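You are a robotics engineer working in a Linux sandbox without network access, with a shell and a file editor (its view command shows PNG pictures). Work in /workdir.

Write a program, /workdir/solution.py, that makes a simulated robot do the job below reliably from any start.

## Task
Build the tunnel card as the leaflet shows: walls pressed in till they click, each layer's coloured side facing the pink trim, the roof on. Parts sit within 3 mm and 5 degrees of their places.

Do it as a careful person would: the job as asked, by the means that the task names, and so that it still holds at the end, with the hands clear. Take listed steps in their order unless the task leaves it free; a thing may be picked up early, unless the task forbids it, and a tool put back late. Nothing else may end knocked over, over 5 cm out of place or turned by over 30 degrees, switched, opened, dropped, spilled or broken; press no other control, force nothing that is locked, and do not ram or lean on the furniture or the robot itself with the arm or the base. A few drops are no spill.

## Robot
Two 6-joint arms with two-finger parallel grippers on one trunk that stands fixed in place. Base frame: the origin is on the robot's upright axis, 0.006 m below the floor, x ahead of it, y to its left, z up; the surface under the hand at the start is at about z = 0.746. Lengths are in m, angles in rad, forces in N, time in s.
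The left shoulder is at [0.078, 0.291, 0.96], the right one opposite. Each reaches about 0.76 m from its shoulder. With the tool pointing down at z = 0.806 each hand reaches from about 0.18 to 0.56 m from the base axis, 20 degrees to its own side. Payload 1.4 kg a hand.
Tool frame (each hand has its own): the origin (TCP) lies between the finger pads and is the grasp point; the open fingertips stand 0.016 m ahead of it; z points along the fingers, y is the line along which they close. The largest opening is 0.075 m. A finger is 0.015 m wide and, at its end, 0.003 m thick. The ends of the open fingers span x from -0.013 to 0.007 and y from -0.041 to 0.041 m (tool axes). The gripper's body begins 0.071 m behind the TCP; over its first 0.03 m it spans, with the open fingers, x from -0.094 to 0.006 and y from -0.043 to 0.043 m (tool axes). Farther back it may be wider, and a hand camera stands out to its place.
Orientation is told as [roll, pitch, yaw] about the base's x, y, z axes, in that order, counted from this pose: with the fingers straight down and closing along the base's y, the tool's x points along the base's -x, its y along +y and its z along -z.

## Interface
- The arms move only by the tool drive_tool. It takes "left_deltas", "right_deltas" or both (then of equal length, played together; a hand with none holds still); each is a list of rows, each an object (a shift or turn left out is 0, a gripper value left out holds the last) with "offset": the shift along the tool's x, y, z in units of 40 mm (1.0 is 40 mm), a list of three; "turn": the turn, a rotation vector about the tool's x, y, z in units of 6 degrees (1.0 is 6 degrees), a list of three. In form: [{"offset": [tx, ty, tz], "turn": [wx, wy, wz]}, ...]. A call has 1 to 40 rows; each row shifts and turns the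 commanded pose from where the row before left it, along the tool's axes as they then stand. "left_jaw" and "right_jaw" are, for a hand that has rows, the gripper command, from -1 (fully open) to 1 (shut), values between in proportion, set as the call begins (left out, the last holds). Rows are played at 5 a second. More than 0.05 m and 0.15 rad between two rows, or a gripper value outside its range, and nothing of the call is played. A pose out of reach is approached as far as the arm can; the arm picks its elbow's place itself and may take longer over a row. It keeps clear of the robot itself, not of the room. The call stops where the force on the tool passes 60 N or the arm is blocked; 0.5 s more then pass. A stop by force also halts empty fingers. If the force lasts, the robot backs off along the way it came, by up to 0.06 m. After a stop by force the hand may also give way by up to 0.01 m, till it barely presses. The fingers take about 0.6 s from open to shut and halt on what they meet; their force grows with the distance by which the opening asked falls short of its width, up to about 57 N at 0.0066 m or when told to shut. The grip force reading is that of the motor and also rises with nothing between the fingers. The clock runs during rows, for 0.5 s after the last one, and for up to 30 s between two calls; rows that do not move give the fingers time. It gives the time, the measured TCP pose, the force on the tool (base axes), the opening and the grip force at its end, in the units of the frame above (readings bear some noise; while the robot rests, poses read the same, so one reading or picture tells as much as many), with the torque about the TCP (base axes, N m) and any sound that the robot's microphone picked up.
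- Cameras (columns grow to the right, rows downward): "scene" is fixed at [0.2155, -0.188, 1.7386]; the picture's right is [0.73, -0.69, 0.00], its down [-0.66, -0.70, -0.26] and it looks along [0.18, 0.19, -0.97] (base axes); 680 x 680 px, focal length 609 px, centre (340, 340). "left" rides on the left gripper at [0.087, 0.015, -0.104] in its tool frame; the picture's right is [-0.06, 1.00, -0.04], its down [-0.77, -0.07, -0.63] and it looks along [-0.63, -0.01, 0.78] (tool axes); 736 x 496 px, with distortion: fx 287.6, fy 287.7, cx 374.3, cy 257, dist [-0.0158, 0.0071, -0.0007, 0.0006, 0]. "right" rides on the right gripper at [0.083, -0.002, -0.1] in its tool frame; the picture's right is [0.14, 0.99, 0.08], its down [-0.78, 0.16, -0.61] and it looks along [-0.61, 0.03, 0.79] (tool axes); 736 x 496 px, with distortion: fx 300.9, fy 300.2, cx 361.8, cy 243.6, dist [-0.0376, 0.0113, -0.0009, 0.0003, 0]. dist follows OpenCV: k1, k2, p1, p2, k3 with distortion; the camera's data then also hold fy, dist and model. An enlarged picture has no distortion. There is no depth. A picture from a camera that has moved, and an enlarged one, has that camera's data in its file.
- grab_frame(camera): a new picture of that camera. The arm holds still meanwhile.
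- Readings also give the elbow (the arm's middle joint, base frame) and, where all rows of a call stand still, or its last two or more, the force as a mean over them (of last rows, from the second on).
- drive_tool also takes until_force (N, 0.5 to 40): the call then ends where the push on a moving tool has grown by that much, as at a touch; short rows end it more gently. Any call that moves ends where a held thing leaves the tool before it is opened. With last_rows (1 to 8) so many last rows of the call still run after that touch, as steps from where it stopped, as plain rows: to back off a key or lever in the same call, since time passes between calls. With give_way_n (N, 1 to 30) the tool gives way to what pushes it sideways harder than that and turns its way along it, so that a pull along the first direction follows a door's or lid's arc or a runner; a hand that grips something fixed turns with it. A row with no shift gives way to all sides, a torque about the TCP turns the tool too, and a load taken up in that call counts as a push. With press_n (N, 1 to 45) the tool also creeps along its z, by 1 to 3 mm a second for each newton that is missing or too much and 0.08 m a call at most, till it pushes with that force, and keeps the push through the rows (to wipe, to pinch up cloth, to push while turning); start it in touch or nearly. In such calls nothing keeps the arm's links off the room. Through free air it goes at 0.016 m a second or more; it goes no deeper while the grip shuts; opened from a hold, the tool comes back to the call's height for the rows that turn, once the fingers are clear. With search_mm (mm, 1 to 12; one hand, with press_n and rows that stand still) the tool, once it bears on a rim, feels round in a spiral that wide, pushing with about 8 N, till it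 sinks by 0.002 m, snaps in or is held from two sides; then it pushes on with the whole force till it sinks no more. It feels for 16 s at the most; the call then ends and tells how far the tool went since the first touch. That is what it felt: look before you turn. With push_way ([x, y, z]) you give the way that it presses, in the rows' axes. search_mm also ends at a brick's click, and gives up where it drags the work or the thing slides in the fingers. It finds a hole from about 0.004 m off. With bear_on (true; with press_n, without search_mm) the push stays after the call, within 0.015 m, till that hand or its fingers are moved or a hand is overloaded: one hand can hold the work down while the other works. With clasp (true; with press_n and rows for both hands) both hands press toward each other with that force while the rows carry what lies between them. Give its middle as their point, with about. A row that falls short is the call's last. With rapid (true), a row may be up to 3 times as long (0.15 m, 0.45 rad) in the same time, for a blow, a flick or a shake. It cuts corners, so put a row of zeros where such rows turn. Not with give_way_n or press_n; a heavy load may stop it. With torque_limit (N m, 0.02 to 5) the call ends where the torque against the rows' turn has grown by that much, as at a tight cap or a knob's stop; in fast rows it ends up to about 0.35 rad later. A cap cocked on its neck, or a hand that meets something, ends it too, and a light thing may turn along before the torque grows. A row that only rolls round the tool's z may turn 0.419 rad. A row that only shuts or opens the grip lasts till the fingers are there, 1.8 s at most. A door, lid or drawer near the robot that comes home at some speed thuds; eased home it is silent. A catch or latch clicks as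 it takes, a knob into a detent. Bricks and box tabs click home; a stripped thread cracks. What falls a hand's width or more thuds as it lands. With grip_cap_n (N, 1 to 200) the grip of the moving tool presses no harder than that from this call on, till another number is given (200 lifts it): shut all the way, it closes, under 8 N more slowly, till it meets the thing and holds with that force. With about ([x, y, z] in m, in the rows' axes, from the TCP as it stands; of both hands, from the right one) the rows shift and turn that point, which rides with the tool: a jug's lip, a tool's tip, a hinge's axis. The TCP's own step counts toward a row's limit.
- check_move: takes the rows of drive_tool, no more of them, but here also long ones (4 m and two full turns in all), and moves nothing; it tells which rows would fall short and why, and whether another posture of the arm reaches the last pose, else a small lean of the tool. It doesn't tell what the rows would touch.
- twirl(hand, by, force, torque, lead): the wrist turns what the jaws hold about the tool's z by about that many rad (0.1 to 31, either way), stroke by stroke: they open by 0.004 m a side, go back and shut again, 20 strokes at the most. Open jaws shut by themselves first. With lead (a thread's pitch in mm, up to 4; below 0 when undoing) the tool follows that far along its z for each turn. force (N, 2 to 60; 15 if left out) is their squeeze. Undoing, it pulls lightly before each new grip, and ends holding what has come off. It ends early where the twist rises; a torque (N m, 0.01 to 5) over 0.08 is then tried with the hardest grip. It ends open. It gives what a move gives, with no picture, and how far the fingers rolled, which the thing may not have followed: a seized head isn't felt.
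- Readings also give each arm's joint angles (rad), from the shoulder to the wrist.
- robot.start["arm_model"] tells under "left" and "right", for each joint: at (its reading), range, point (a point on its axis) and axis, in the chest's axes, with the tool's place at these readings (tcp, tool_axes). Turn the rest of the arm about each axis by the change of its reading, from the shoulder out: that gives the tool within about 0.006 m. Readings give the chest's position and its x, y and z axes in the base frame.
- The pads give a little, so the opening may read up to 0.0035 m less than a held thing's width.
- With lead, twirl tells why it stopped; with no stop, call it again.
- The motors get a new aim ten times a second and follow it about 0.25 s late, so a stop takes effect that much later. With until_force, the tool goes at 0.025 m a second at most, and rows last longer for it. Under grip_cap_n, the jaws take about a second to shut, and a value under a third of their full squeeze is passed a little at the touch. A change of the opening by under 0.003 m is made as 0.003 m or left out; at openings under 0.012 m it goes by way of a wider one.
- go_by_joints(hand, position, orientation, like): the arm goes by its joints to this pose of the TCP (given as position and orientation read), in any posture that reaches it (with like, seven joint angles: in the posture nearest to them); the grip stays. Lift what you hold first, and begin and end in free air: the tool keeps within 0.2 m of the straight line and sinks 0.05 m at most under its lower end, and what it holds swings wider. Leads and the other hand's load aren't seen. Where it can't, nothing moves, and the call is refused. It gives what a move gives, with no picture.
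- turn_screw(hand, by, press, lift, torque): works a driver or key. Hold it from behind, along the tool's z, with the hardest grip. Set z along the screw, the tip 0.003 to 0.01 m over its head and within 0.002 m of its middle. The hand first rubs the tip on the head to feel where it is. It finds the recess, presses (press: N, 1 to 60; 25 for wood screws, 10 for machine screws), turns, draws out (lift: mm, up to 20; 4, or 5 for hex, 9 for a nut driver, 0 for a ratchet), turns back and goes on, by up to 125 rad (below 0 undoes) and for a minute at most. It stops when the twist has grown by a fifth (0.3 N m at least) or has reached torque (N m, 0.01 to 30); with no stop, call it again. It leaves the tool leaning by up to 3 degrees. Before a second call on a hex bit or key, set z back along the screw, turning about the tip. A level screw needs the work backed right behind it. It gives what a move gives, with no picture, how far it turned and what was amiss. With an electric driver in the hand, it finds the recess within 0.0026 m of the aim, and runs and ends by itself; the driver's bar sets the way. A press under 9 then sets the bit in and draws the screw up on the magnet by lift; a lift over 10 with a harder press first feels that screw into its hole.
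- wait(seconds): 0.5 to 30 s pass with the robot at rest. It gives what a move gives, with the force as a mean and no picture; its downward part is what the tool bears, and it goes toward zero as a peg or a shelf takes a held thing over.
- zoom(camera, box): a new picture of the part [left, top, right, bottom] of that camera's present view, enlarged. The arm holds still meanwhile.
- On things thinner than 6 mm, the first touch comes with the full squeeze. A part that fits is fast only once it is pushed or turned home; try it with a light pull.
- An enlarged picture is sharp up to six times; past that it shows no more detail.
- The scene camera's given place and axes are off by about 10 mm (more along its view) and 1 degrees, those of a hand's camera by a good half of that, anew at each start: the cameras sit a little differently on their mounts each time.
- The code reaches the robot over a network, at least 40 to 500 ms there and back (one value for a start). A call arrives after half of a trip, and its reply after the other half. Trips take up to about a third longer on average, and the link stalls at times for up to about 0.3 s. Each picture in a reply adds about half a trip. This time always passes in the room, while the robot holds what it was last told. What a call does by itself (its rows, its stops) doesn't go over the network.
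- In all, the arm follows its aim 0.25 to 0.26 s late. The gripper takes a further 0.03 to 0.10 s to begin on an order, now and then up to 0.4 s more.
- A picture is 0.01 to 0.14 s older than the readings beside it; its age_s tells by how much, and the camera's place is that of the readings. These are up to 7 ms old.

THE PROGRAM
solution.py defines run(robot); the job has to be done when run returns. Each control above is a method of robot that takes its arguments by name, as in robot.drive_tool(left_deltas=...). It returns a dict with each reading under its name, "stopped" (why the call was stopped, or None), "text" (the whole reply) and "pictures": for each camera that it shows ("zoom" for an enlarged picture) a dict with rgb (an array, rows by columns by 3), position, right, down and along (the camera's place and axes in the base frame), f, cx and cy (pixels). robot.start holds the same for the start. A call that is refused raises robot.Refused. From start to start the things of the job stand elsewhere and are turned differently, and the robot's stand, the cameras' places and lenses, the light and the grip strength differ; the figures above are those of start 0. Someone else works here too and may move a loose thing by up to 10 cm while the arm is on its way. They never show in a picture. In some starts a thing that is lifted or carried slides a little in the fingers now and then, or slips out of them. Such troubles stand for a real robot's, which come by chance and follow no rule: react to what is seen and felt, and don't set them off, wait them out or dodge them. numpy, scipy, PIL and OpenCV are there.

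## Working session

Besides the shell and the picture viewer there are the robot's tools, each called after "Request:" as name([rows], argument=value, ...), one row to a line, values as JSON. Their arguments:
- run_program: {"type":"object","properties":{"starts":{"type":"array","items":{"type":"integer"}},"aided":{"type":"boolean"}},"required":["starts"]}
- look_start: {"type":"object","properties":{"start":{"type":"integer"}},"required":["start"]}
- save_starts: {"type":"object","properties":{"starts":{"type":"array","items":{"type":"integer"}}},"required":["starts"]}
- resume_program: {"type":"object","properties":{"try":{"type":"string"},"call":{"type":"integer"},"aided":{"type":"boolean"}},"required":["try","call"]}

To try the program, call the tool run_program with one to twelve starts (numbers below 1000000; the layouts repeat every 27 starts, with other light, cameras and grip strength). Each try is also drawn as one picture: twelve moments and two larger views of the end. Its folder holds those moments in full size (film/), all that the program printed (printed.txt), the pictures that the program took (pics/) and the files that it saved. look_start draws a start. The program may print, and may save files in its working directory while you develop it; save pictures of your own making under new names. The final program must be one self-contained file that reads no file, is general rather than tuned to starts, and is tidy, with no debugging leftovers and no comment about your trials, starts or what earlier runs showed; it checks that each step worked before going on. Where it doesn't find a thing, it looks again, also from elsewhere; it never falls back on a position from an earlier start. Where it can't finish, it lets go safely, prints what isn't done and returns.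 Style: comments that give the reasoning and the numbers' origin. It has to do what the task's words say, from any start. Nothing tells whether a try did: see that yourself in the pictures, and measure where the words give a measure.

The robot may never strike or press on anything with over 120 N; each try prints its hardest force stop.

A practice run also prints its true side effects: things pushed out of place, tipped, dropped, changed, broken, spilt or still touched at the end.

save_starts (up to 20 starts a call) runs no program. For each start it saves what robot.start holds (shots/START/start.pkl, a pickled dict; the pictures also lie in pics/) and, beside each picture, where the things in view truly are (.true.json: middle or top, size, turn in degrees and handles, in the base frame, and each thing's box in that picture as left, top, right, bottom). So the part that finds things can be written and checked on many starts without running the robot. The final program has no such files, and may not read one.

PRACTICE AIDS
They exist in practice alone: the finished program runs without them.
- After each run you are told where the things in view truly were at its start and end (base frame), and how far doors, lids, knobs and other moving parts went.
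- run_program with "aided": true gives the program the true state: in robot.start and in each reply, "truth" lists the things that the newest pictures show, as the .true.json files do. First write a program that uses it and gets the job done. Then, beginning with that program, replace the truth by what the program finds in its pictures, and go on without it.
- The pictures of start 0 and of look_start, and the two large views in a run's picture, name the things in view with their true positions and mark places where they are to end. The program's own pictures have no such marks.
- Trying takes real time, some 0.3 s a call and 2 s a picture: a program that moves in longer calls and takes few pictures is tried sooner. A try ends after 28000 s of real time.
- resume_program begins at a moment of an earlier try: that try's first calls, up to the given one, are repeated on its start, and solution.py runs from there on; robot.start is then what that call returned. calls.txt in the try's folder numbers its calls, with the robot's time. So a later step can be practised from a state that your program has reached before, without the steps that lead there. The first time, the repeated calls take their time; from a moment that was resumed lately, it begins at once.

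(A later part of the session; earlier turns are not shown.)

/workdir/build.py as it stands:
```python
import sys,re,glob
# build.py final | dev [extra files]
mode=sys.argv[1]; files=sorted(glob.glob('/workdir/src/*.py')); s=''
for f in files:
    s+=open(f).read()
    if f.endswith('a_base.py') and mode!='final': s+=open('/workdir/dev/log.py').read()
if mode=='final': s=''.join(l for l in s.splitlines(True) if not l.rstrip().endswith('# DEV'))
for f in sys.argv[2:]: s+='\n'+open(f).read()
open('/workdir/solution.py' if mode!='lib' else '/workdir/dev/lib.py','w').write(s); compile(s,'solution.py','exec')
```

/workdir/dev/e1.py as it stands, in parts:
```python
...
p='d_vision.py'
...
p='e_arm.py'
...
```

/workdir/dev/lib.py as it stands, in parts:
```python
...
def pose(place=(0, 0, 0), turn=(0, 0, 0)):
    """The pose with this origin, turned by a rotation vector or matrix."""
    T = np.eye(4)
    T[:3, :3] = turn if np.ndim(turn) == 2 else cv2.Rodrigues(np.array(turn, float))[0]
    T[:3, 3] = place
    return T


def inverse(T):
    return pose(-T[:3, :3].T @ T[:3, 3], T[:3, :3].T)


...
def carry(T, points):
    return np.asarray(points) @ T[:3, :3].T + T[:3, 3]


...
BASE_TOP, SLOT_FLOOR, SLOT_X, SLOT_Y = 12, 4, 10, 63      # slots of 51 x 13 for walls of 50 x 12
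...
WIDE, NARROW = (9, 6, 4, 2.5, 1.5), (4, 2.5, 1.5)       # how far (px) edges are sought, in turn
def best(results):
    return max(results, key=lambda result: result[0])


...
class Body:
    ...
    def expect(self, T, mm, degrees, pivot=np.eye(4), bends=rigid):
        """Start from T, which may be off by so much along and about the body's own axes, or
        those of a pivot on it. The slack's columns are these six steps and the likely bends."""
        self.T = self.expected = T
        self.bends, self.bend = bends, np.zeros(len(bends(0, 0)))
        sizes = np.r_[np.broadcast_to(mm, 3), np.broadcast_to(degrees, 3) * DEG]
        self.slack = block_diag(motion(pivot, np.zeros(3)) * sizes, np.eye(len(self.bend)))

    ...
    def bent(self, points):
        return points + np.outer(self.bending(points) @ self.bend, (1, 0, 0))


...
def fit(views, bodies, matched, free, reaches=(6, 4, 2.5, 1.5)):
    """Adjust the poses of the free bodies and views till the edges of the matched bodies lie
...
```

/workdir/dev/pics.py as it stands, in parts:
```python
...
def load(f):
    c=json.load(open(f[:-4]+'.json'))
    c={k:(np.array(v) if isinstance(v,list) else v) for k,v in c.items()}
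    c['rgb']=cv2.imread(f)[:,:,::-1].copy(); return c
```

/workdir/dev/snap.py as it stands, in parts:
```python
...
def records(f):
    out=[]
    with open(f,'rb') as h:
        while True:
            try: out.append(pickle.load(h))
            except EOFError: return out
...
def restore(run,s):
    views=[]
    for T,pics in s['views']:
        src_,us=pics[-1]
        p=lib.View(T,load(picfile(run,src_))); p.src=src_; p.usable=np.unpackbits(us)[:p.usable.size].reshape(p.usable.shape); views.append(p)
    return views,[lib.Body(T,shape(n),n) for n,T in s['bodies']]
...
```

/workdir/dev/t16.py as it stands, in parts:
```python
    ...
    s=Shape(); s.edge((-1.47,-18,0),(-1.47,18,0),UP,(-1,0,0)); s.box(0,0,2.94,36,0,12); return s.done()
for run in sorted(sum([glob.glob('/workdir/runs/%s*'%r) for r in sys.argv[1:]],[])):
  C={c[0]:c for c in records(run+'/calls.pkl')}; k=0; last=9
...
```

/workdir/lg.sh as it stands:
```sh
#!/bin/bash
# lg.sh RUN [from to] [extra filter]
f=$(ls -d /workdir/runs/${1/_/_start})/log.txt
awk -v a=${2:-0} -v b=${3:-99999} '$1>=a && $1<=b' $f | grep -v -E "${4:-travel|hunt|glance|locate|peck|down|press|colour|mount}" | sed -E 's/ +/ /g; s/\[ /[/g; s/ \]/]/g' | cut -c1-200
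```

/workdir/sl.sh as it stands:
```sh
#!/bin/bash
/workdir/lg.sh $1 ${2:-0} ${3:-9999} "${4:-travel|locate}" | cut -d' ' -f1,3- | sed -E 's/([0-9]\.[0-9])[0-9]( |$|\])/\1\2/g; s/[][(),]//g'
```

View /workdir/runs/065_start125/film.png

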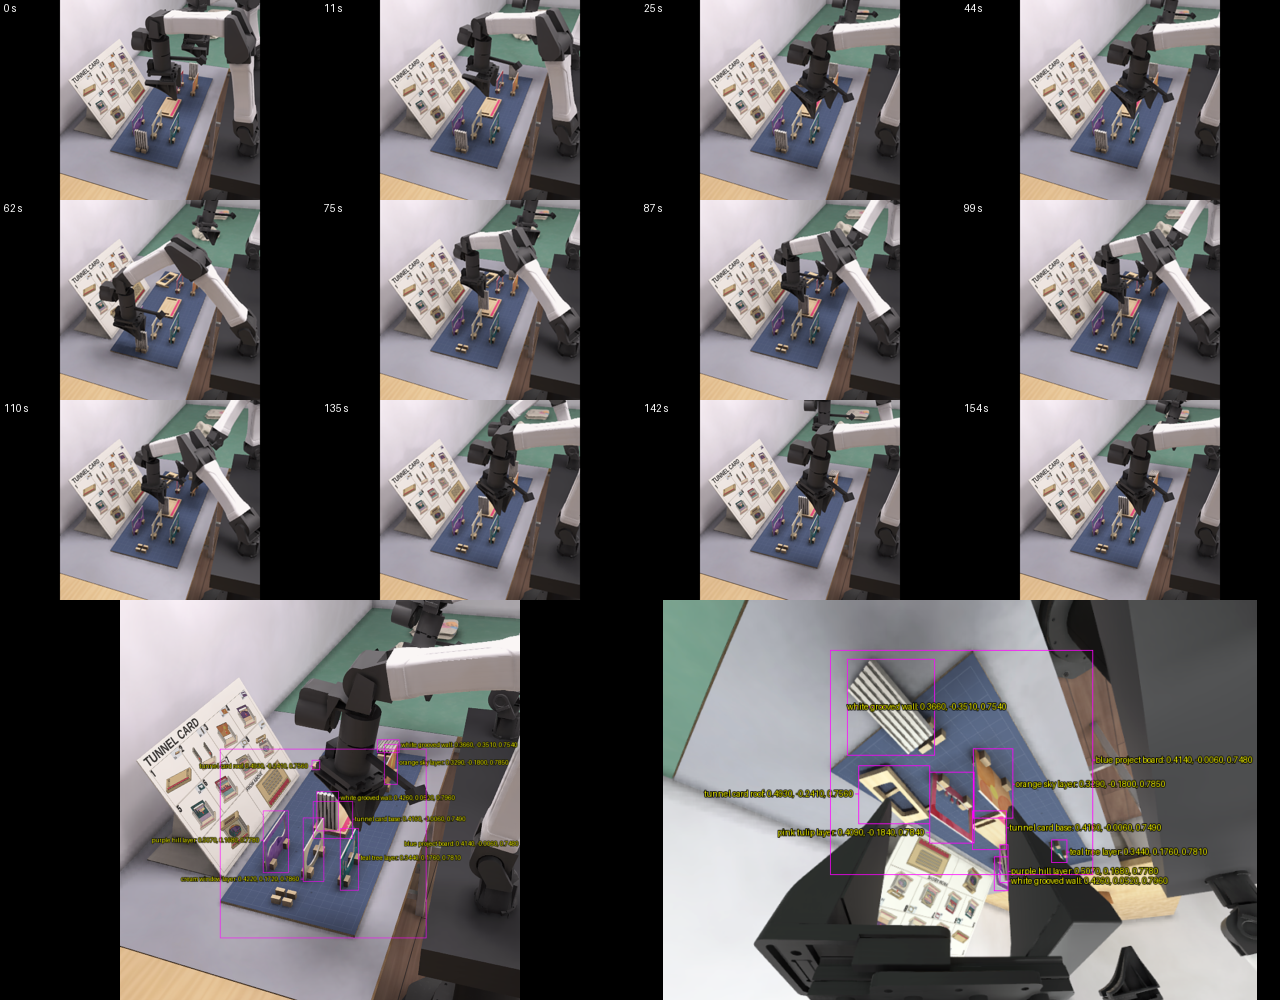

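```bash
cd /workdir && export OMP_NUM_THREADS=1 && ./sl.sh 065_127 | grep -v glance | awk '/plan teal/,/plan cream/' | cut -c1-200; cat dev/tr.py; cat dev/st.py | head -30
```

```text
170 plan teal layer 4.012 right 0 0 81|t34 to90
176 closed 2.5 0.6 -0.7 0.2 0.0 -0.0 0.1
181 watch teal layer 0.878 0.7 -1.3 31.4 -0.1 -0.2 -0.6 slid 0.1 0.6 0.0 0. -0.0 -0.0 base -0.1 0.1 -0.1 bend 0.221
184 watch teal layer 0.898 -0.7 -0.8 5.5 -0.2 0.2 0.4 slid -0.0 -0.1 0.0 -0.0 0.0 0.0 base -0.0 0.0 -0.1 bend 0.4
185 peck 1.7 -1.6 -0.1 1.6 -0.1 0.1 0.4 6.4 2.1 0.7
186 peck 1.7 -0.7 0.9 1.0 -0.0 0.0 0.1 6.3 3.3 0.9
187 peck 2.5 0.6 0.7 2.4 0.0 -0.2 -0.0 0.4 0.3 -0.8
188 peck 2.3 0.1 0.8 2.2 0.0 -0.1 -0.0 6.0 2.4 0.6
189 peck 1.7 0.4 -0.3 1.6 0.1 0.0 -0.0 -0.6 -0.1 -0.3
190 peck 1.7 -0.3 -0.4 1.1 0.0 0.2 -0.0 1.6 0.1 1.8
191 peck 0.1 -0.0 -0.3 0.2 0.0 0.2 -0.0 -2.0 -0.3 0.9
192 peck -1.5 -0.0 -0.2 -0.5 0.0 0.2 -0.0 -0.4 -0.5 0.4
193 peck -3.1 -1.3 -0.7 -3.7 0.0 0.3 -0.0 2.5 1.0 2.3
194 peck -4.7 -0.1 0.4 -5.7 0.1 0.0 0.2 -7.3 -3.5 -1.6
195 peck -6.3 -0.8 0.5 -6.2 0.1 0.1 0.2 0.1 -0.1 1.5
197 watch teal layer 0.918 -0.1 0.1 -6.6 0.0 0.1 0.2 slid 0.2 0.1 -0.1 -0. -0. 0.0 base -0.0 0.0 -0.1 bend 0.436
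197 IN teal layer 0
203 scan 0.9 0.8 0.6 0.6 0.4 0.4 0.3 0.3 0.3 0.4 0.4 0.3 0.4
203 PLACED teal layer 0.823 0.6 0.2 0.3 -0.3 -0.3 -0.0 base 0.0 0.0 -0.1 bow 2.001
203 plan pink layer 3.727 right 0 0 81|t18 to90
209 closed 2.3 0.2 -1.2 0.7 0.0 -0.1 -0.0
214 watch pink layer 0.839 1.1 1.7 29.7 -0.0 -0.4 -0.4 slid 0.6 0.8 0.2 -0.0 -0. -0.8 base -0.1 0.0 -0.0 bend 0.171
217 watch pink layer 0.919 -4.7 -1.5 4.9 -0.4 0.7 0.6 slid -1.0 -0.0 0.3 0.1 0.1 1.0 base -0.1 0.1 -0.0 bend 0.131
218 peck 5.1 -2.1 -0.5 5.0 0.0 0.5 0.4 0.2 0.6 -0.9
219 peck 4.9 0.2 0.9 4.9 0.2 -0.0 0.2 6.2 3.9 1.1
220 peck 3.2 -0.3 0.2 3.2 0.2 0.0 0.1 6.4 3.9 1.5
221 peck 2.0 0.8 -0.2 2.0 0. -0.1 -0.0 -2.9 -0.7 -1.3
222 peck 2.0 -0.0 0.1 -0.1 0.0 -0.0 -0.0 5.8 3.4 1.0
223 peck 0.4 0.1 -0.0 -0.4 0. -0.1 -0.0 7.7 3.4 3.0
224 peck -1.2 0.6 -0.0 -0.7 0.1 -0.2 0. 6.1 3.8 4.3
225 peck -2.8 2.3 0.2 -1.5 0.2 -0.6 -0.0 6.3 3.1 4.4
230 watch pink layer 0.947 1. -2.1 7.3 -0.0 0. -0.1 slid -0.0 0.1 -0.1 0.0 0.0 0.0 base -0.1 0.2 0.0 bend 0.202
231 peck 2.7 -2.0 -2.1 2.7 -0.3 0.3 0.0 4.6 2.2 0.8
232 peck 2.7 -0.3 -0.6 2.6 -0.2 0.0 -0.0 -3.1 -2.9 -2.3
233 peck 1.1 0.0 0.7 0.4 -0.0 -0.1 0.1 2.7 1.4 -0.5
234 peck -0.5 -0.4 0.6 -1.6 -0.0 0. 0.2 7.6 2.9 1.6
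235 peck -2.1 -0.4 0.0 -2.8 -0.0 -0. 0.0 6.4 4.0 1.6
236 peck -3.7 -0.5 -0.5 -4.6 -0.0 0. 0.0 7.0 4.0 0.4
237 peck -5.3 -0.1 0.5 -5.8 -0.0 -0.1 0.1 5.0 1.2 0.5
238 peck -6.9 -0.0 0.0 -6.3 -0.0 -0.1 0.0 5.0 2.2 1.1
240 watch pink layer 0.913 0.0 0.2 -6.6 -0.1 0.0 0.1 slid 0.2 0.1 -0.1 0.0 -0.0 -0.0 base -0.1 0.3 0.0 bend 0.236
240 IN pink layer 1
246 scan 1. 0.9 0.7 0.7 0.5 0.4 0.4 0.4 0.4 0.5 0.4 0.5 0.4
246 PLACED pink layer 0.923 0.5 0.7 -0.1 0.0 -0.1 -0.1 base 0.0 0.1 -0.0 bow -0.078
246 plan cream layer 4.032 left 0 0 81|t34 to-90
# tr.py RUN first last names... : truth along the calls
import sys,pickle,glob
r=sys.argv[1]; run=sorted(glob.glob('/workdir/runs/'+(r.replace('_','_start') if '_' in r else '*_start'+r)))[-1]; f=open(run+'/calls.pkl','rb'); last=None
while True:
    try: c=pickle.load(f)
    except EOFError: break
    if int(sys.argv[2])<=c[0]<=int(sys.argv[3]) and 'truth' in c[3]:
        t=c[3]['truth']; t=t['things'] if isinstance(t,dict) else t
        s=' | '.join('%s %s y%d t%d z%s'%(n,[round(v*1000) for v in x['centre']],x['yaw'],x['tilt'],[round(v*1000) for v in x['foot_top_z']]) for n in sys.argv[4:] for x in t if n in x['name'])
        if s!=last: print(c[0],c[1][:5],s)
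        last=s
# st.py RUN a b arm [thing]: readings per call
from snap import *
from lib import *
run=rundir(sys.argv[1]); a,b=int(sys.argv[2]),int(sys.argv[3]); h=sys.argv[4]; ST=dict(records(run+'/states.pkl'))
for n,name,k,o in records(run+'/calls.pkl'):
    if a<=n<=b and name=='drive_tool' and h+'_deltas' in k:
        t=o.get('truth',[]); t=t['things'] if isinstance(t,dict) else t
        cmd=ST[n]['arms'][h=='right']['command'][:3,3] if n in ST else 0; p=np.array(o[h+'_position'])*1000
        print(n,len(k[h+'_deltas']),p.round(0),'lag',(cmd-p).round(0),'F',np.round(o[h+'_force']),'op%.1f'%(o[h+'_opening']*1000),*[(np.round(np.array(x['centre'])*1000),x['tilt']) for x in t if any(w in x['name'] for w in sys.argv[5:])])
```

```bash
cd /workdir/dev && export OMP_NUM_THREADS=1 && python3 tr.py 065_127 190 320 teal pink base; python3 - <<'E'
import pickle
f=open('/workdir/runs/065_start127/calls.pkl','rb'); last=None
while True:
    try: c=pickle.load(f)
    except EOFError: break
    t=c[3].get('truth',[]); t=t['things'] if isinstance(t,dict) else t
    for x in t:
        if 'teal' in x['name'] and c[0]>195:
            s={k:v for k,v in x.items() if k not in('box','name')}
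            if s!=last: print(c[0],s)
            last=s
E
python3 snap.py 065_127 | tail -22
```

```text
190 drive teal [447, -38, 893] y-85 t0 z[839, 946] | pink [460, -227, 786] y-85 t0 z[736, 836] | base [440, -39, 749] y-85 t0 z[743, 755]
191 drive teal [447, -38, 892] y-85 t0 z[838, 946] | pink [460, -227, 786] y-85 t0 z[736, 836] | base [440, -39, 749] y-85 t0 z[743, 755]
192 drive teal [448, -38, 891] y-85 t0 z[838, 945] | pink [460, -227, 786] y-85 t0 z[736, 836] | base [440, -39, 749] y-85 t0 z[743, 755]
193 drive teal [447, -38, 887] y-85 t1 z[834, 941] | pink [460, -227, 786] y-85 t0 z[736, 836] | base [440, -39, 749] y-85 t0 z[743, 755]
194 drive teal [448, -38, 886] y-85 t0 z[832, 940] | pink [460, -227, 786] y-85 t0 z[736, 836] | base [440, -39, 749] y-85 t0 z[743, 755]
195 drive teal [448, -38, 885] y-85 t0 z[831, 939] | pink [460, -227, 786] y-85 t0 z[736, 836] | base [440, -39, 749] y-85 t0 z[743, 755]
198 drive teal [449, -38, 795] y-85 t1 z[741, 848] | pink [460, -227, 786] y-85 t0 z[736, 836] | base [440, -39, 749] y-85 t0 z[743, 755]
209 drive teal [449, -38, 795] y-85 t1 z[741, 848] | pink [461, -227, 787] y-85 t1 z[737, 837] | base [440, -39, 749] y-85 t0 z[743, 755]
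210 drive teal [450, -38, 795] y-86 t1 z[741, 848] | pink [460, -227, 813] y-85 t1 z[763, 863] | base [440, -39, 749] y-85 t0 z[743, 755]
211 drive teal [450, -38, 795] y-86 t1 z[741, 848] | pink [438, -37, 925] y-84 t0 z[875, 975] | base [440, -39, 749] y-85 t0 z[743, 755]
215 drive teal [450, -38, 795] y-86 t1 z[741, 848] | pink [434, -40, 900] y-84 t1 z[849, 950] | base [440, -39, 749] y-85 t0 z[743, 755]
216 zoom teal [450, -38, 795] y-86 t1 z[741, 848] | pink [435, -40, 900] y-84 t1 z[849, 950] | base [440, -39, 749] y-85 t0 z[743, 755]
218 drive teal [450, -38, 795] y-86 t1 z[741, 848] | pink [437, -40, 900] y-85 t0 z[850, 950] | base [440, -39, 749] y-85 t0 z[743, 755]
219 drive teal [450, -38, 795] y-86 t1 z[741, 848] | pink [439, -38, 900] y-85 t0 z[850, 950] | base [440, -39, 749] y-85 t0 z[743, 755]
220 drive teal [450, -38, 795] y-86 t1 z[741, 848] | pink [438, -39, 898] y-85 t0 z[848, 948] | base [440, -39, 749] y-85 t0 z[743, 755]
221 drive teal [450, -38, 795] y-86 t1 z[741, 848] | pink [440, -39, 898] y-85 t0 z[847, 948] | base [440, -39, 749] y-85 t0 z[743, 755]
222 drive teal [450, -38, 795] y-86 t1 z[741, 848] | pink [439, -39, 895] y-85 t0 z[845, 945] | base [440, -39, 749] y-85 t0 z[743, 755]
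223 drive teal [450, -37, 795] y-86 t1 z[741, 849] | pink [439, -39, 895] y-85 t0 z[845, 945] | base [440, -39, 749] y-85 t0 z[743, 755]
225 drive teal [450, -37, 795] y-86 t1 z[741, 849] | pink [441, -40, 895] y-85 t5 z[845, 945] | base [440, -39, 749] y-85 t0 z[743, 755]
226 drive teal [450, -37, 795] y-86 t1 z[741, 848] | pink [439, -41, 895] y-85 t0 z[845, 945] | base [440, -39, 749] y-85 t0 z[743, 755]
227 drive teal [450, -37, 795] y-86 t1 z[741, 848] | pink [439, -41, 904] y-85 t0 z[854, 954] | base [440, -39, 749] y-85 t0 z[743, 755]
228 drive teal [450, -37, 795] y-86 t1 z[741, 848] | pink [439, -40, 902] y-85 t0 z[852, 952] | base [440, -39, 749] y-85 t0 z[743, 755]
231 drive teal [450, -37, 795] y-86 t1 z[741, 848] | pink [437, -41, 897] y-85 t1 z[847, 947] | base [440, -39, 749] y-85 t0 z[743, 755]
232 drive teal [450, -37, 795] y-86 t1 z[741, 848] | pink [438, -39, 898] y-85 t0 z[848, 948] | base [440, -39, 749] y-85 t0 z[743, 755]
233 drive teal [450, -37, 795] y-86 t1 z[741, 848] | pink [438, -38, 895] y-85 t0 z[845, 945] | base [440, -39, 749] y-85 t0 z[743, 755]
234 drive teal [450, -37, 795] y-86 t1 z[741, 848] | pink [438, -38, 893] y-85 t0 z[843, 943] | base [440, -39, 749] y-85 t0 z[743, 755]
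235 drive teal [450, -37, 795] y-86 t1 z[741, 848] | pink [438, -39, 892] y-85 t0 z[842, 942] | base [440, -39, 749] y-85 t0 z[743, 755]
236 drive teal [450, -37, 795] y-86 t1 z[741, 848] | pink [438, -39, 890] y-85 t0 z[840, 940] | base [440, -39, 749] y-85 t0 z[743, 755]
237 drive teal [450, -37, 795] y-86 t1 z[741, 848] | pink [438, -38, 889] y-85 t0 z[839, 939] | base [440, -39, 749] y-85 t0 z[743, 755]
238 drive teal [450, -37, 795] y-86 t1 z[741, 848] | pink [438, -38, 888] y-85 t0 z[838, 938] | base [440, -39, 749] y-85 t0 z[743, 755]
241 drive teal [450, -37, 795] y-86 t1 z[741, 848] | pink [438, -38, 798] y-85 t0 z[748, 848] | base [440, -39, 749] y-85 t0 z[743, 755]
299 drive teal [451, -37, 795] y-86 t1 z[741, 848] | pink [438, -38, 798] y-85 t0 z[748, 848] | base [440, -39, 749] y-85 t0 z[743, 755]
306 drive teal [451, -37, 795] y-86 t1 z[741, 849] | pink [438, -38, 798] y-85 t0 z[748, 848] | base [440, -39, 749] y-85 t0 z[743, 755]
307 drive teal [451, -37, 795] y-86 t1 z[741, 848] | pink [438, -38, 798] y-85 t0 z[748, 848] | base [440, -39, 749] y-85 t0 z[743, 755]
196 {'centre': [0.448, -0.038, 0.885], 'size': [0.121, 0.003, 0.09], 'yaw': -85.0, 'tilt': 0, 'foot_top_z': [0.831, 0.939]}
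198 {'centre': [0.449, -0.038, 0.795], 'size': [0.121, 0.003, 0.09], 'yaw': -85.0, 'tilt': 1, 'foot_top_z': [0.741, 0.848]}
210 {'centre': [0.45, -0.038, 0.795], 'size': [0.121, 0.003, 0.09], 'yaw': -86.0, 'tilt': 1, 'foot_top_z': [0.741, 0.848]}
223 {'centre': [0.45, -0.037, 0.795], 'size': [0.121, 0.003, 0.09], 'yaw': -86.0, 'tilt': 1, 'foot_top_z': [0.741, 0.849]}
226 {'centre': [0.45, -0.037, 0.795], 'size': [0.121, 0.003, 0.09], 'yaw': -86.0, 'tilt': 1, 'foot_top_z': [0.741, 0.848]}
299 {'centre': [0.451, -0.037, 0.795], 'size': [0.121, 0.003, 0.09], 'yaw': -86.0, 'tilt': 1, 'foot_top_z': [0.741, 0.848]}
306 {'centre': [0.451, -0.037, 0.795], 'size': [0.121, 0.003, 0.09], 'yaw': -86.0, 'tilt': 1, 'foot_top_z': [0.741, 0.849]}
307 {'centre': [0.451, -0.037, 0.795], 'size': [0.121, 0.003, 0.09], 'yaw': -86.0, 'tilt': 1, 'foot_top_z': [0.741, 0.848]}
[(0, 'there layer', 26), (1, 'there layer', 26), (2, 'there layer', 26), (3, 'there layer', 26), (4, 'there layer', 26), (5, 'survey', 26), (6, 'there left wall', 29), (7, 'watch left wall', 37), (8, 'watch left wall', 40), (9, 'watch left wall', 53), (10, 'placed left wall', 63), (11, 'there right wall', 66), (12, 'watch right wall', 73), (13, 'watch right wall', 76), (14, 'watch right wall', 90), (15, 'watch right wall', 100), (16, 'placed right wall', 109), (17, 'there orange layer', 112), (18, 'watch orange layer', 120), (19, 'watch orange layer', 123), (20, 'watch orange layer', 137), (21, 'placed orange layer', 143), (22, 'there purple layer', 146), (23, 'watch purple layer', 153), (24, 'watch purple layer', 156), (25, 'watch purple layer', 164), (26, 'placed purple layer', 170), (27, 'there teal layer', 173), (28, 'watch teal layer', 181), (29, 'watch teal layer', 184), (30, 'watch teal layer', 197), (31, 'placed teal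 layer', 203), (32, 'there pink layer', 206), (33, 'watch pink layer', 214), (34, 'watch pink layer', 217), (35, 'watch pink layer', 230), (36, 'watch pink layer', 240), (37, 'placed pink layer', 246), (38, 'there cream layer', 249), (39, 'watch cream layer', 256), (40, 'watch cream layer', 259), (41, 'watch cream layer', 272), (42, 'placed cream layer', 278), (43, 'there roof', 281), (44, 'watch roof', 290), (45, 'watch roof', 293), (46, 'watch roof', 303), (47, 'placed roof', 312)]
```

```bash
cd /workdir/dev && export OMP_NUM_THREADS=1 && cat snap.py && python3 snap.py 065_127 31 42 47 -raw
```

```text
# snap.py RUN [index|tag ...] [-k picture] : overlays of snapshots
import sys; sys.path.insert(0,'/workdir/dev')
from common import *
import subprocess
subprocess.run(['python3','/workdir/build.py','lib'])
import lib; g=vars(lib)
def records(f):
    out=[]
    with open(f,'rb') as h:
        while True:
            try: out.append(pickle.load(h))
            except EOFError: return out
_sh={}
def shape(n):
    if n not in _sh:
        _sh[n]=lib.board_shape() if n=='board' else lib.base_shape() if n=='base' else lib.wall_shape() if 'wall' in n else lib.roof_shape() if 'roof' in n else lib.layer_shape(None if 'orange' in n else 'oval' if 'cream' in n else 'frame')
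    return _sh[n]
_map={}
def picfile(run,src_):
    if run not in _map:
        calls=[c[0] for c in records(run+'/calls.pkl') if c[1] in ('grab_frame','zoom')]
        files=sorted(glob.glob(run+'/pics/*.png'),key=lambda f:int(f.split('/')[-1].split('_')[0]))
        _map[run]=dict(zip(calls[::-1],files[::-1]))
    return _map[run][int(src_.split('_')[0])]
def restore(run,s):
    views=[]
    for T,pics in s['views']:
        src_,us=pics[-1]
        p=lib.View(T,load(picfile(run,src_))); p.src=src_; p.usable=np.unpackbits(us)[:p.usable.size].reshape(p.usable.shape); views.append(p)
    return views,[lib.Body(T,shape(n),n) for n,T in s['bodies']]
def rundir(r): return r if '/' in r else sorted(glob.glob('/workdir/runs/'+(r.replace('_','_start') if '_' in r else '*_start'+r)))[-1]
if __name__=='__main__':
    import argparse
    ap=argparse.ArgumentParser(); ap.add_argument('run'); ap.add_argument('idx',nargs='*',type=int); ap.add_argument('-k',type=int,default=-1); ap.add_argument('-s',type=float,default=1); ap.add_argument('-c',type=int,default=2); ap.add_argument('-v',type=int,nargs='*'); ap.add_argument('-raw',action='store_true')
    a=ap.parse_args(); run=rundir(a.run); S=records(run+'/snaps.pkl')
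    if not a.idx: print([(i,s['tag'],s['call']) for i,s in enumerate(S)]); sys.exit()
    ims=[]
    for i in a.idx:
        views,bodies=restore(run,S[i])
        for j,v in enumerate(views):
            if a.v and j not in a.v: continue
            im=overlay(g,v,[] if a.raw else bodies,a.k,a.s*736/v.size[0]); cv2.putText(im,f"{i} {S[i]['tag']} {v.src}",(5,15),0,0.5,(0,255,255),1); ims.append(im)
    tile(ims,min(a.c,len(ims)))
```

View /workdir/m.png

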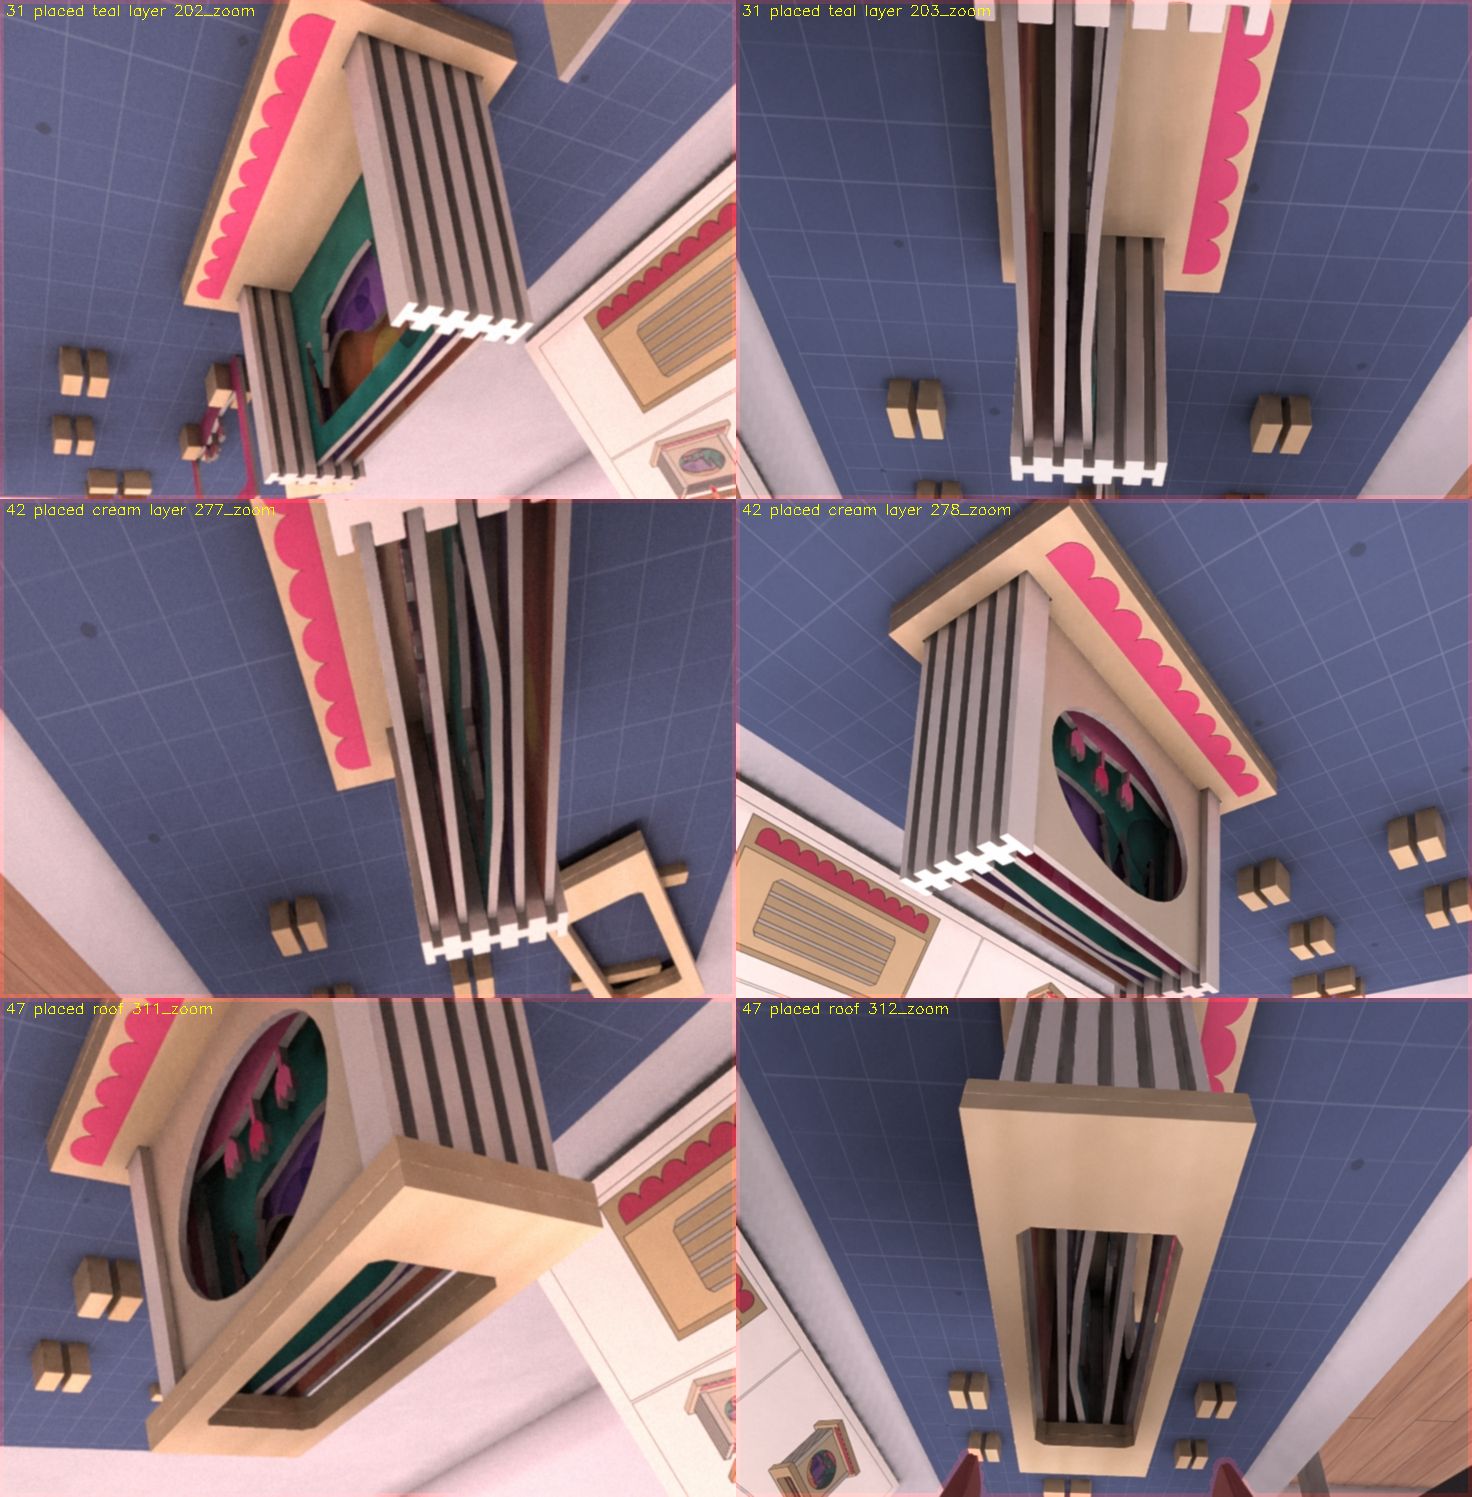

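```bash
cd /workdir/dev && export OMP_NUM_THREADS=1 && cat > creep.py <<'E'
# creep.py RUN.. : teal's true offset from the base along the calls after it was accepted
import sys,pickle,glob,re,numpy as np
for r in sys.argv[1:]:
  for run in sorted(glob.glob('/workdir/runs/%s_*'%r)):
    L=open(run+'/log.txt').read().splitlines()
    P=[(int(l.split()[0]),float(l.split('bow')[-1]) if 'bow' in l else np.nan) for l in L if 'PLACED teal' in l]
    if not P: continue
    f=open(run+'/calls.pkl','rb'); out=[]; last=None
    while True:
        try: c=pickle.load(f)
        except EOFError: break
        t=c[3].get('truth',[]); t=t['things'] if isinstance(t,dict) else t
        te=[x for x in t if 'teal' in x['name']]; b=[x for x in t if 'card base' in x['name']]; o=[x for x in t if 'orange' in x['name']]; pu=[x for x in t if 'purple' in x['name']]
        if c[0]>=P[-1][0] and te and o and pu:
            a=np.radians(o[0]['yaw']+90); u=np.array([np.cos(a),np.sin(a),0])*1000
            d=round(float((np.array(te[0]['centre'])-(np.array(o[0]['centre'])+pu[0]['centre'])/2)@u+14.7*te[0]['size'][0]/0.121),1)
            if d!=last: out.append('%d:%.1f'%(c[0],d))
            last=d
    print(run[-12:],'bows',[round(p[1],1) for p in P[-3:]],'W%d'%sum('WEDGE' in l for l in L),' '.join(out[:3]+['..']*(len(out)>6)+out[3:][-3:]))
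E
python3 creep.py 055 062 065
```

```text
055_start101 bows [nan] W0 184:0.5 205:0.4 229:1.4 .. 280:0.5 328:-0.0 331:0.5
055_start102 bows [nan] W0 203:0.5
055_start103 bows [nan, nan, nan] W0 284:0.5 314:-0.0
055_start105 bows [nan, nan, nan] W0 360:1.5 443:2.5
055_start107 bows [nan, nan, nan] W0 232:1.3 316:1.2 318:0.3 .. 368:0.2 371:0.3 373:0.7
/055_start84 bows [nan] W0 212:0.5 234:1.5 269:1.6
/055_start89 bows [nan] W0 254:-0.3
/055_start90 bows [nan, nan] W0 226:0.6 294:0.1 296:-0.3 297:0.1 298:0.7 299:0.2
/055_start92 bows [nan, nan, nan] W0 312:1.0 389:-0.0 390:-0.1 391:-0.0
/055_start95 bows [nan] W0 241:0.1
/055_start97 bows [nan] W0 263:0.1
/055_start99 bows [nan] W0 261:0.9 267:1.9 287:2.4 .. 338:1.3 379:0.3 383:0.4
062_start108 bows [3.3, 4.0, 7.0] W0 301:2.2 320:2.7 321:3.8 .. 433:-1.3 434:-0.3 435:0.3
062_start109 bows [-0.1] W0 221:0.1 256:0.0 257:-0.5 .. 274:0.3 275:0.0 345:1.0
062_start110 bows [0.1] W0 218:0.8 241:1.3 306:1.8
062_start111 bows [-0.7] W0 206:0.4
062_start112 bows [2.9, 2.9, 2.3] W2 252:0.1 347:0.0
062_start113 bows [1.6] W0 191:0.5 242:0.6 243:0.5 244:0.6
062_start114 bows [2.4, 2.2] W1 198:0.3 281:0.8 284:0.3
062_start115 bows [0.7, 0.3] W0 198:-0.5 204:0.5 215:0.4 230:0.5 253:0.4 286:0.5
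062_start116 bows [1.5] W0 281:-0.3 308:-0.8 313:-0.3 389:-0.8 390:-0.3
062_start117 bows [0.2] W0 222:0.2 332:-0.8 333:-0.3 335:0.2 336:-0.3 381:0.2
062_start119 bows [0.2, 0.0, 0.4] W0 277:-0.0 368:0.5 369:-0.1 .. 428:0.4 429:0.5 430:-0.0
065_start118 bows [0.5, -0.2, -0.7] W0 285:0.1
065_start120 bows [2.7, 2.9, 2.7] W1 290:0.4
065_start121 bows [2.3] W0 275:1.4
065_start122 bows [0.4, 0.2] W0 251:0.1
065_start123 bows [-0.1, 0.4] W0 281:0.1 307:0.0 339:1.0 340:0.5 365:0.6
065_start124 bows [1.9] W0 246:-0.9 252:0.1 306:1.1 320:-0.9 357:-1.4 359:-0.9
065_start126 bows [-0.2, 0.2] W0 252:-0.1 261:0.4 309:0.9 .. 360:-0.2 361:-0.1 362:0.9
065_start127 bows [2.0] W0 203:1.1 210:2.1 223:2.2 299:3.2
065_start128 bows [2.3] W0 260:0.4 282:1.4 331:2.0 .. 334:0.5 378:1.5 383:0.5
065_start129 bows [-0.1, -0.1, 0.1] W0 262:1.0 304:0.5
065_start130 bows [1.5] W0 211:1.0 249:2.0 343:1.0
```

```bash
cd /workdir/dev && export OMP_NUM_THREADS=1 && sed -e "s/' '.join(out\[:3\].*/' '.join(out))/; s#%s_\*#%s#" creep.py > /tmp/cr2.py && for r in 055_start99 055_start105 055_start84 062_start110 065_start128 065_start130 065_start124; do python3 /tmp/cr2.py $r; grep -E "IN (pink|cream|roof)|PLACED (teal|pink|cream|roof)|LOOSEN|PRESSED roof" ../runs/$r/log.txt | cut -c1-120; done
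```

```text
/055_start99 bows [nan] W0 261:0.9 267:1.9 287:2.4 291:1.4 338:1.3 379:0.3 383:0.4
261 362s PLACED teal layer 1 [ 0.08  0.3   0.    0.   -0.   -0.03] base [-0.16 -0.73 -0.33]
305 426s IN pink layer 1
311 431s PLACED pink layer 1 [ 0.2  -0.27  0.   -0.   -0.   -0.13] base [-0.36 -0.7  -0.18]
340 474s IN cream layer 0
346 479s PLACED cream layer 1 [ 0.08  0.17  0.   -0.    0.    0.01] base [-0.48 -0.49 -0.23]
382 539s IN roof 0
385 544s PRESSED roof 6 0.796 0
391 548s PLACED roof 0.861 [ 0.25  0.38  0.22  0.01 -0.14 -0.08] base [-0.83 -0.07 -0.47]
055_start105 bows [nan, nan, nan] W0 360:1.5 443:2.5
222 332s PLACED teal layer 0.896 [-0.05  0.37 87.53  0.22 -0.18 -0.35] base [0.04 0.1  0.53]
228 345s LOOSEN teal layer [-0.2  -0.74 90.94 -0.73  0.1  -0.39]
234 348s PLACED teal layer 0.845 [ 0.41  0.63 77.34  3.68  0.11  0.19] base [ 0.94 -0.47 -0.03]
257 379s LOOSEN teal layer [-1.3  -0.08 79.93  0.34  0.21 -0.09]
265 383s PLACED teal layer 0.856 [ 0.15  0.67 79.72  0.72 -0.56 -0.37] base [ 4.19 -1.23 -1.23]
280 412s LOOSEN teal layer [ 1.3   0.61 77.4   0.41 -0.29 -0.4 ]
286 416s PLACED teal layer 0.814 [ 0.25  0.44 67.57  2.16  0.82  0.53] base [ 4.22 -2.24 -1.29]
292 429s LOOSEN teal layer [ 0.5  -0.08 72.44  0.    0.08  0.23]
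298 433s PLACED teal layer 0.886 [-0.24  0.4  71.93  0.59  0.31  0.18] base [ 5.56 -3.15 -2.24]
321 463s LOOSEN teal layer [ 2.19  1.   72.13  0.39 -0.5  -0.06]
327 467s PLACED teal layer 0.841 [ 0.01  0.03 70.78  1.5   0.97  0.32] base [ 6.56 -2.78 -2.71]
340 487s LOOSEN teal layer [ 0.41  0.9  72.25  0.24 -0.13 -0.15]
346 491s PLACED teal layer 0.806 [ 0.32  0.65 71.37  0.25 -0.18 -0.12] base [ 8.61 -2.85 -3.84]
352 504s LOOSEN teal layer [ 0.81 -0.32 77.4  -0.44  0.06  0.36]
360 508s PLACED teal layer 1 [ 0.21 -0.26  0.   -0.   -0.   -0.08] base [ 9.34 -3.83 -4.3 ]
385 555s IN pink layer 0
391 560s PLACED pink layer 1 [ 0.1  -0.13  0.    0.    0.   -0.07] base [ 9.4  -3.96 -4.3 ]
414 595s IN cream layer 0
420 600s PLACED cream layer 1 [ 0.07  0.15  0.   -0.    0.    0.02] base [ 9.37 -3.89 -4.28]
445 641s IN roof 0
448 646s PRESSED roof 6 1.237 0
454 650s PLACED roof 0.858 [ 0.19 -0.25  0.08 -0.01  0.01  0.6 ] base [ 9.54 -3.7  -3.96]
/055_start84 bows [nan] W0 212:0.5 234:1.5 269:1.6
212 305s PLACED teal layer 1 [ 0.03 -0.04  0.   -0.   -0.   -0.02] base [ 0.81 -2.3  -0.09]
237 354s IN pink layer 0
243 359s PLACED pink layer 1 [ 0.05 -0.11  0.   -0.    0.   -0.04] base [ 0.79 -2.23 -0.06]
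273 404s IN cream layer 0
279 410s PLACED cream layer 1 [ 0.09  0.07  0.    0.   -0.    0.03] base [ 0.86 -2.12 -0.1 ]
302 457s IN roof 0
305 462s PRESSED roof 6 0.614 0
311 467s PLACED roof 0.899 [-0.42  0.62  0.18 -0.   -0.05 -0.02] base [ 0.58 -1.98 -0.09]
062_start110 bows [0.1] W0 218:0.8 241:1.3 306:1.8
218 358s PLACED teal layer 0.885 [ 0.23  0.54  0.35 -0.38 -0.38  0.39] base [-0.06  0.13 -0.09] bow 0.132
244 402s IN pink layer 0
250 408s PLACED pink layer 0.901 [-0.57  0.89  0.28  0.04  0.12  0.17] base [-0.15  0.11  0.01] bow -1.333
276 453s IN cream layer 0
282 459s PLACED cream layer 0.955 [ 0.29  0.43  0.2   0.14 -0.36  0.03] base [-0.34  0.14 -0.06] bow 0.04
305 512s IN roof 0
308 519s PRESSED roof 6 0.574 0
314 523s PLACED roof 0.854 [-0.23  0.65  0.21 -0.06 -0.09  0.17] base [-0.29  0.06  0.02] bow -0.439
065_start128 bows [2.3] W0 260:0.4 282:1.4 331:2.0 332:2.4 333:1.4 334:0.5 378:1.5 383:0.5
260 410s PLACED teal layer 0.822 [ 1.17 -0.35  0.26 -0.41 -0.49 -0.08] base [0.94 1.04 0.51] bow 2.301
284 460s IN pink layer 0
290 467s PLACED pink layer 0.865 [ 0.74 -0.05 -0.1   0.02 -0.5  -0.14] base [0.74 1.13 0.49] bow 0.212
316 512s IN cream layer 0
322 517s PLACED cream layer 0.947 [ 0.03  0.03  0.03 -0.06  0.19  0.02] base [1.05 0.99 0.57] bow -0.192
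382 630s IN roof 0
385 636s PRESSED roof 6 0.595 0
391 640s PLACED roof 0.903 [-0.03 -0.78  0.2  -0.    0.04 -0.01] base [0.84 0.24 0.44] bow -0.12
065_start130 bows [1.5] W0 211:1.0 249:2.0 343:1.0
211 378s PLACED teal layer 0.955 [ 0.77  0.04  0.32 -0.16 -0.41  0.21] base [ 0.55 -0.71 -0.6 ] bow 1.548
274 485s IN pink layer 2
280 493s PLACED pink layer 0.976 [-0.19 -0.19  0.09  0.02 -0.1   0.04] base [ 0.59 -1.2  -0.54] bow -0.423
307 541s IN cream layer 0
313 548s PLACED cream layer 0.963 [-0.15  0.05 -0.04  0.1   0.21 -0.05] base [ 0.39 -1.06 -0.63] bow -0.2
340 605s IN roof 0
343 613s PRESSED roof 6 0.212 0
349 617s PLACED roof 0.889 [-0.12  0.81  0.14 -0.07  0.04  0.01] base [ 0.54 -1.06 -0.56] bow -0.306
065_start124 bows [1.9] W0 246:-0.9 252:0.1 306:1.1 320:-0.9 357:-1.4 359:-0.9
246 444s PLACED teal layer 0.843 [-0.15 -0.67  0.19 -0.33  0.23  0.58] base [ 0.12 -1.01  0.41] bow 1.9
290 523s IN pink layer 1
296 529s PLACED pink layer 0.87 [ 0.97 -0.98  0.2  -0.03 -0.51 -0.13] base [-0.07 -1.1   0.44] bow 1.302
325 580s IN cream layer 0
331 586s PLACED cream layer 0.938 [-0.12  0.47  0.02  0.    0.02 -0.17] base [ 0.03 -1.01  0.42] bow -0.447
355 642s IN roof 0
358 649s PRESSED roof 6 1.819 0
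364 653s PLACED roof 0.916 [ 0.93 -0.36  0.27 -0.05 -0.2  -0.03] base [ 0.07 -1.56  0.47] bow 0.602
```

```bash
cd /workdir/dev && export OMP_NUM_THREADS=1 && cat > bw.py <<'E'
# bw.py RUN.. : teal's bow in the later snapshots
from snap import *
from lib import *
rnd=np.random.default_rng(0)
for r in sys.argv[1:]:
  for run in sorted(glob.glob('/workdir/runs/%s*'%r.replace('_','_start'))):
    S=records(run+'/snaps.pkl'); out=[]
    for tag in ('placed teal','placed pink','placed cream','placed roof'):
        ss=[s for s in S if s['tag'].startswith(tag)]
        if not ss: continue
        views,bodies=restore(run,ss[-1]); B={b.name:b for b in bodies}; part=B['teal layer']
        seat=B['base'].T@pose((SLOT_X,0,BASE_TOP)); res=[]
        for b0 in (0,2,4):
            part.expect(seat,(0.5,0.7,0.5),0.4,bends=slotted); part.bend[0]=b0/1.2
            res.append((fit(views,bodies,[part],[part],NARROW)[part],part.T,part.bend))
        f,part.T,part.bend=best(res)
        p=carry(inverse(seat)@part.T,part.bent(np.array([(0,0,45.),(0,0,90.)])))[:,0]
        out.append('%s %.2f mid%5.1f top%5.1f'%(tag[7:10],f,*p))
    print(run[-12:],'W%d'%open(run+'/log.txt').read().count('WEDGE'),' | '.join(out),flush=True)
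E
timeout 550 python3 bw.py 062 065
```

```text
062_start108 W0 tea 0.47 mid  4.3 top  4.3 | pin 0.30 mid  2.0 top  4.3 | cre 0.42 mid  2.7 top  2.2 | roo 0.86 mid  0.8 top  0.8
062_start109 W0 tea 0.97 mid -0.1 top -0.1 | pin 0.87 mid  1.3 top  2.7 | cre 0.77 mid  1.2 top  2.8 | roo 0.91 mid  1.5 top  3.3
062_start110 W0 tea 0.92 mid  1.1 top  1.3 | pin 0.97 mid  0.8 top  1.7 | cre 0.89 mid  0.3 top  1.4 | roo 0.89 mid -0.1 top  1.7
062_start111 W0 tea 0.92 mid -0.6 top  0.1 | pin 0.96 mid  0.2 top  0.5 | cre 0.93 mid  0.9 top  0.5 | roo 0.93 mid -0.4 top  1.0
062_start112 W2 tea 0.91 mid  2.7 top  2.6 | pin 0.90 mid  3.8 top  2.4 | cre 0.84 mid  1.3 top  2.6 | roo 0.89 mid  1.2 top  2.6
062_start113 W0 tea 0.88 mid  1.8 top  2.1 | pin 0.94 mid  0.8 top  1.8 | cre 0.90 mid  1.7 top  1.7 | roo 0.90 mid -0.4 top  1.5
062_start114 W1 tea 0.88 mid  2.4 top  2.6 | pin 0.93 mid  1.2 top  2.5 | cre 0.83 mid  0.7 top  2.5 | roo 0.95 mid  1.2 top  2.6
062_start115 W0 tea 0.95 mid  0.3 top  0.3 | pin 0.90 mid  3.4 top  2.1 | cre 0.85 mid  3.7 top  1.9 | roo 0.96 mid  0.9 top  1.9
062_start116 W0 tea 0.95 mid  1.5 top  1.2 | pin 0.97 mid  0.7 top  1.4 | cre 0.97 mid  1.0 top  1.4 | roo 0.91 mid  0.8 top  1.2
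062_start117 W0 tea 0.97 mid  0.3 top  0.0 | pin 0.90 mid -1.2 top -0.2 | cre 0.93 mid  2.0 top  0.0 | roo 0.87 mid  0.6 top  0.7
062_start118 W0 
062_start119 W0 tea 0.90 mid  0.6 top  1.0 | pin 0.95 mid  0.6 top  1.2 | cre 0.89 mid  2.7 top  1.2 | roo 0.94 mid  0.5 top  1.0
065_start118 W0 tea 0.97 mid -0.6 top -0.1 | pin 0.95 mid -0.2 top -0.3 | cre 0.92 mid  2.0 top -0.3 | roo 0.93 mid -0.1 top -0.2
065_start120 W1 tea 0.87 mid  2.8 top  3.1 | pin 0.92 mid  1.4 top  3.0 | cre 0.81 mid  2.7 top  3.0 | roo 0.87 mid  2.1 top  3.0
065_start121 W0 tea 0.90 mid  2.5 top  2.5 | pin 0.92 mid  1.1 top  2.5 | cre 0.90 mid  1.2 top  2.5 | roo 0.87 mid  1.4 top  2.8
065_start122 W0 tea 0.90 mid  0.3 top  0.3 | pin 0.82 mid  2.7 top -0.2 | cre 0.96 mid  0.4 top -0.2 | roo 0.86 mid -2.1 top  0.7
065_start123 W0 tea 0.93 mid  1.3 top  1.5 | pin 0.94 mid  0.8 top  1.8 | cre 0.87 mid  1.6 top  1.8 | roo 0.94 mid  0.3 top  1.8
065_start124 W0 tea 0.83 mid  2.1 top  2.5 | pin 0.53 mid  4.8 top  2.8 | cre 0.76 mid  2.5 top  2.7 | roo 0.96 mid  3.9 top  2.6
065_start125 W0 
065_start126 W0 tea 0.94 mid  0.3 top  0.5 | pin 0.97 mid  0.5 top  0.2 | cre 0.91 mid  1.8 top  0.3 | roo 0.96 mid -0.1 top -0.2
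065_start127 W0 tea 0.87 mid  2.0 top  2.6 | pin 0.79 mid  2.7 top  4.5 | cre 0.83 mid  4.3 top  4.6 | roo 0.79 mid  2.4 top  5.5
065_start128 W0 tea 0.73 mid  2.3 top  2.7 | pin 0.74 mid  5.3 top  4.1 | cre 0.72 mid  2.0 top  4.4 | roo 0.80 mid  2.3 top  5.0
065_start129 W0 tea 0.82 mid -0.1 top  0.4 | pin 0.97 mid  0.2 top  0.5 | cre 0.96 mid  0.2 top  0.4 | roo 0.93 mid -1.0 top  0.6
065_start130 W0 tea 0.95 mid  1.6 top  1.7 | pin 0.90 mid  3.8 top  2.2 | cre 0.93 mid  1.1 top  2.3 | roo 0.94 mid  1.0 top  2.2
```

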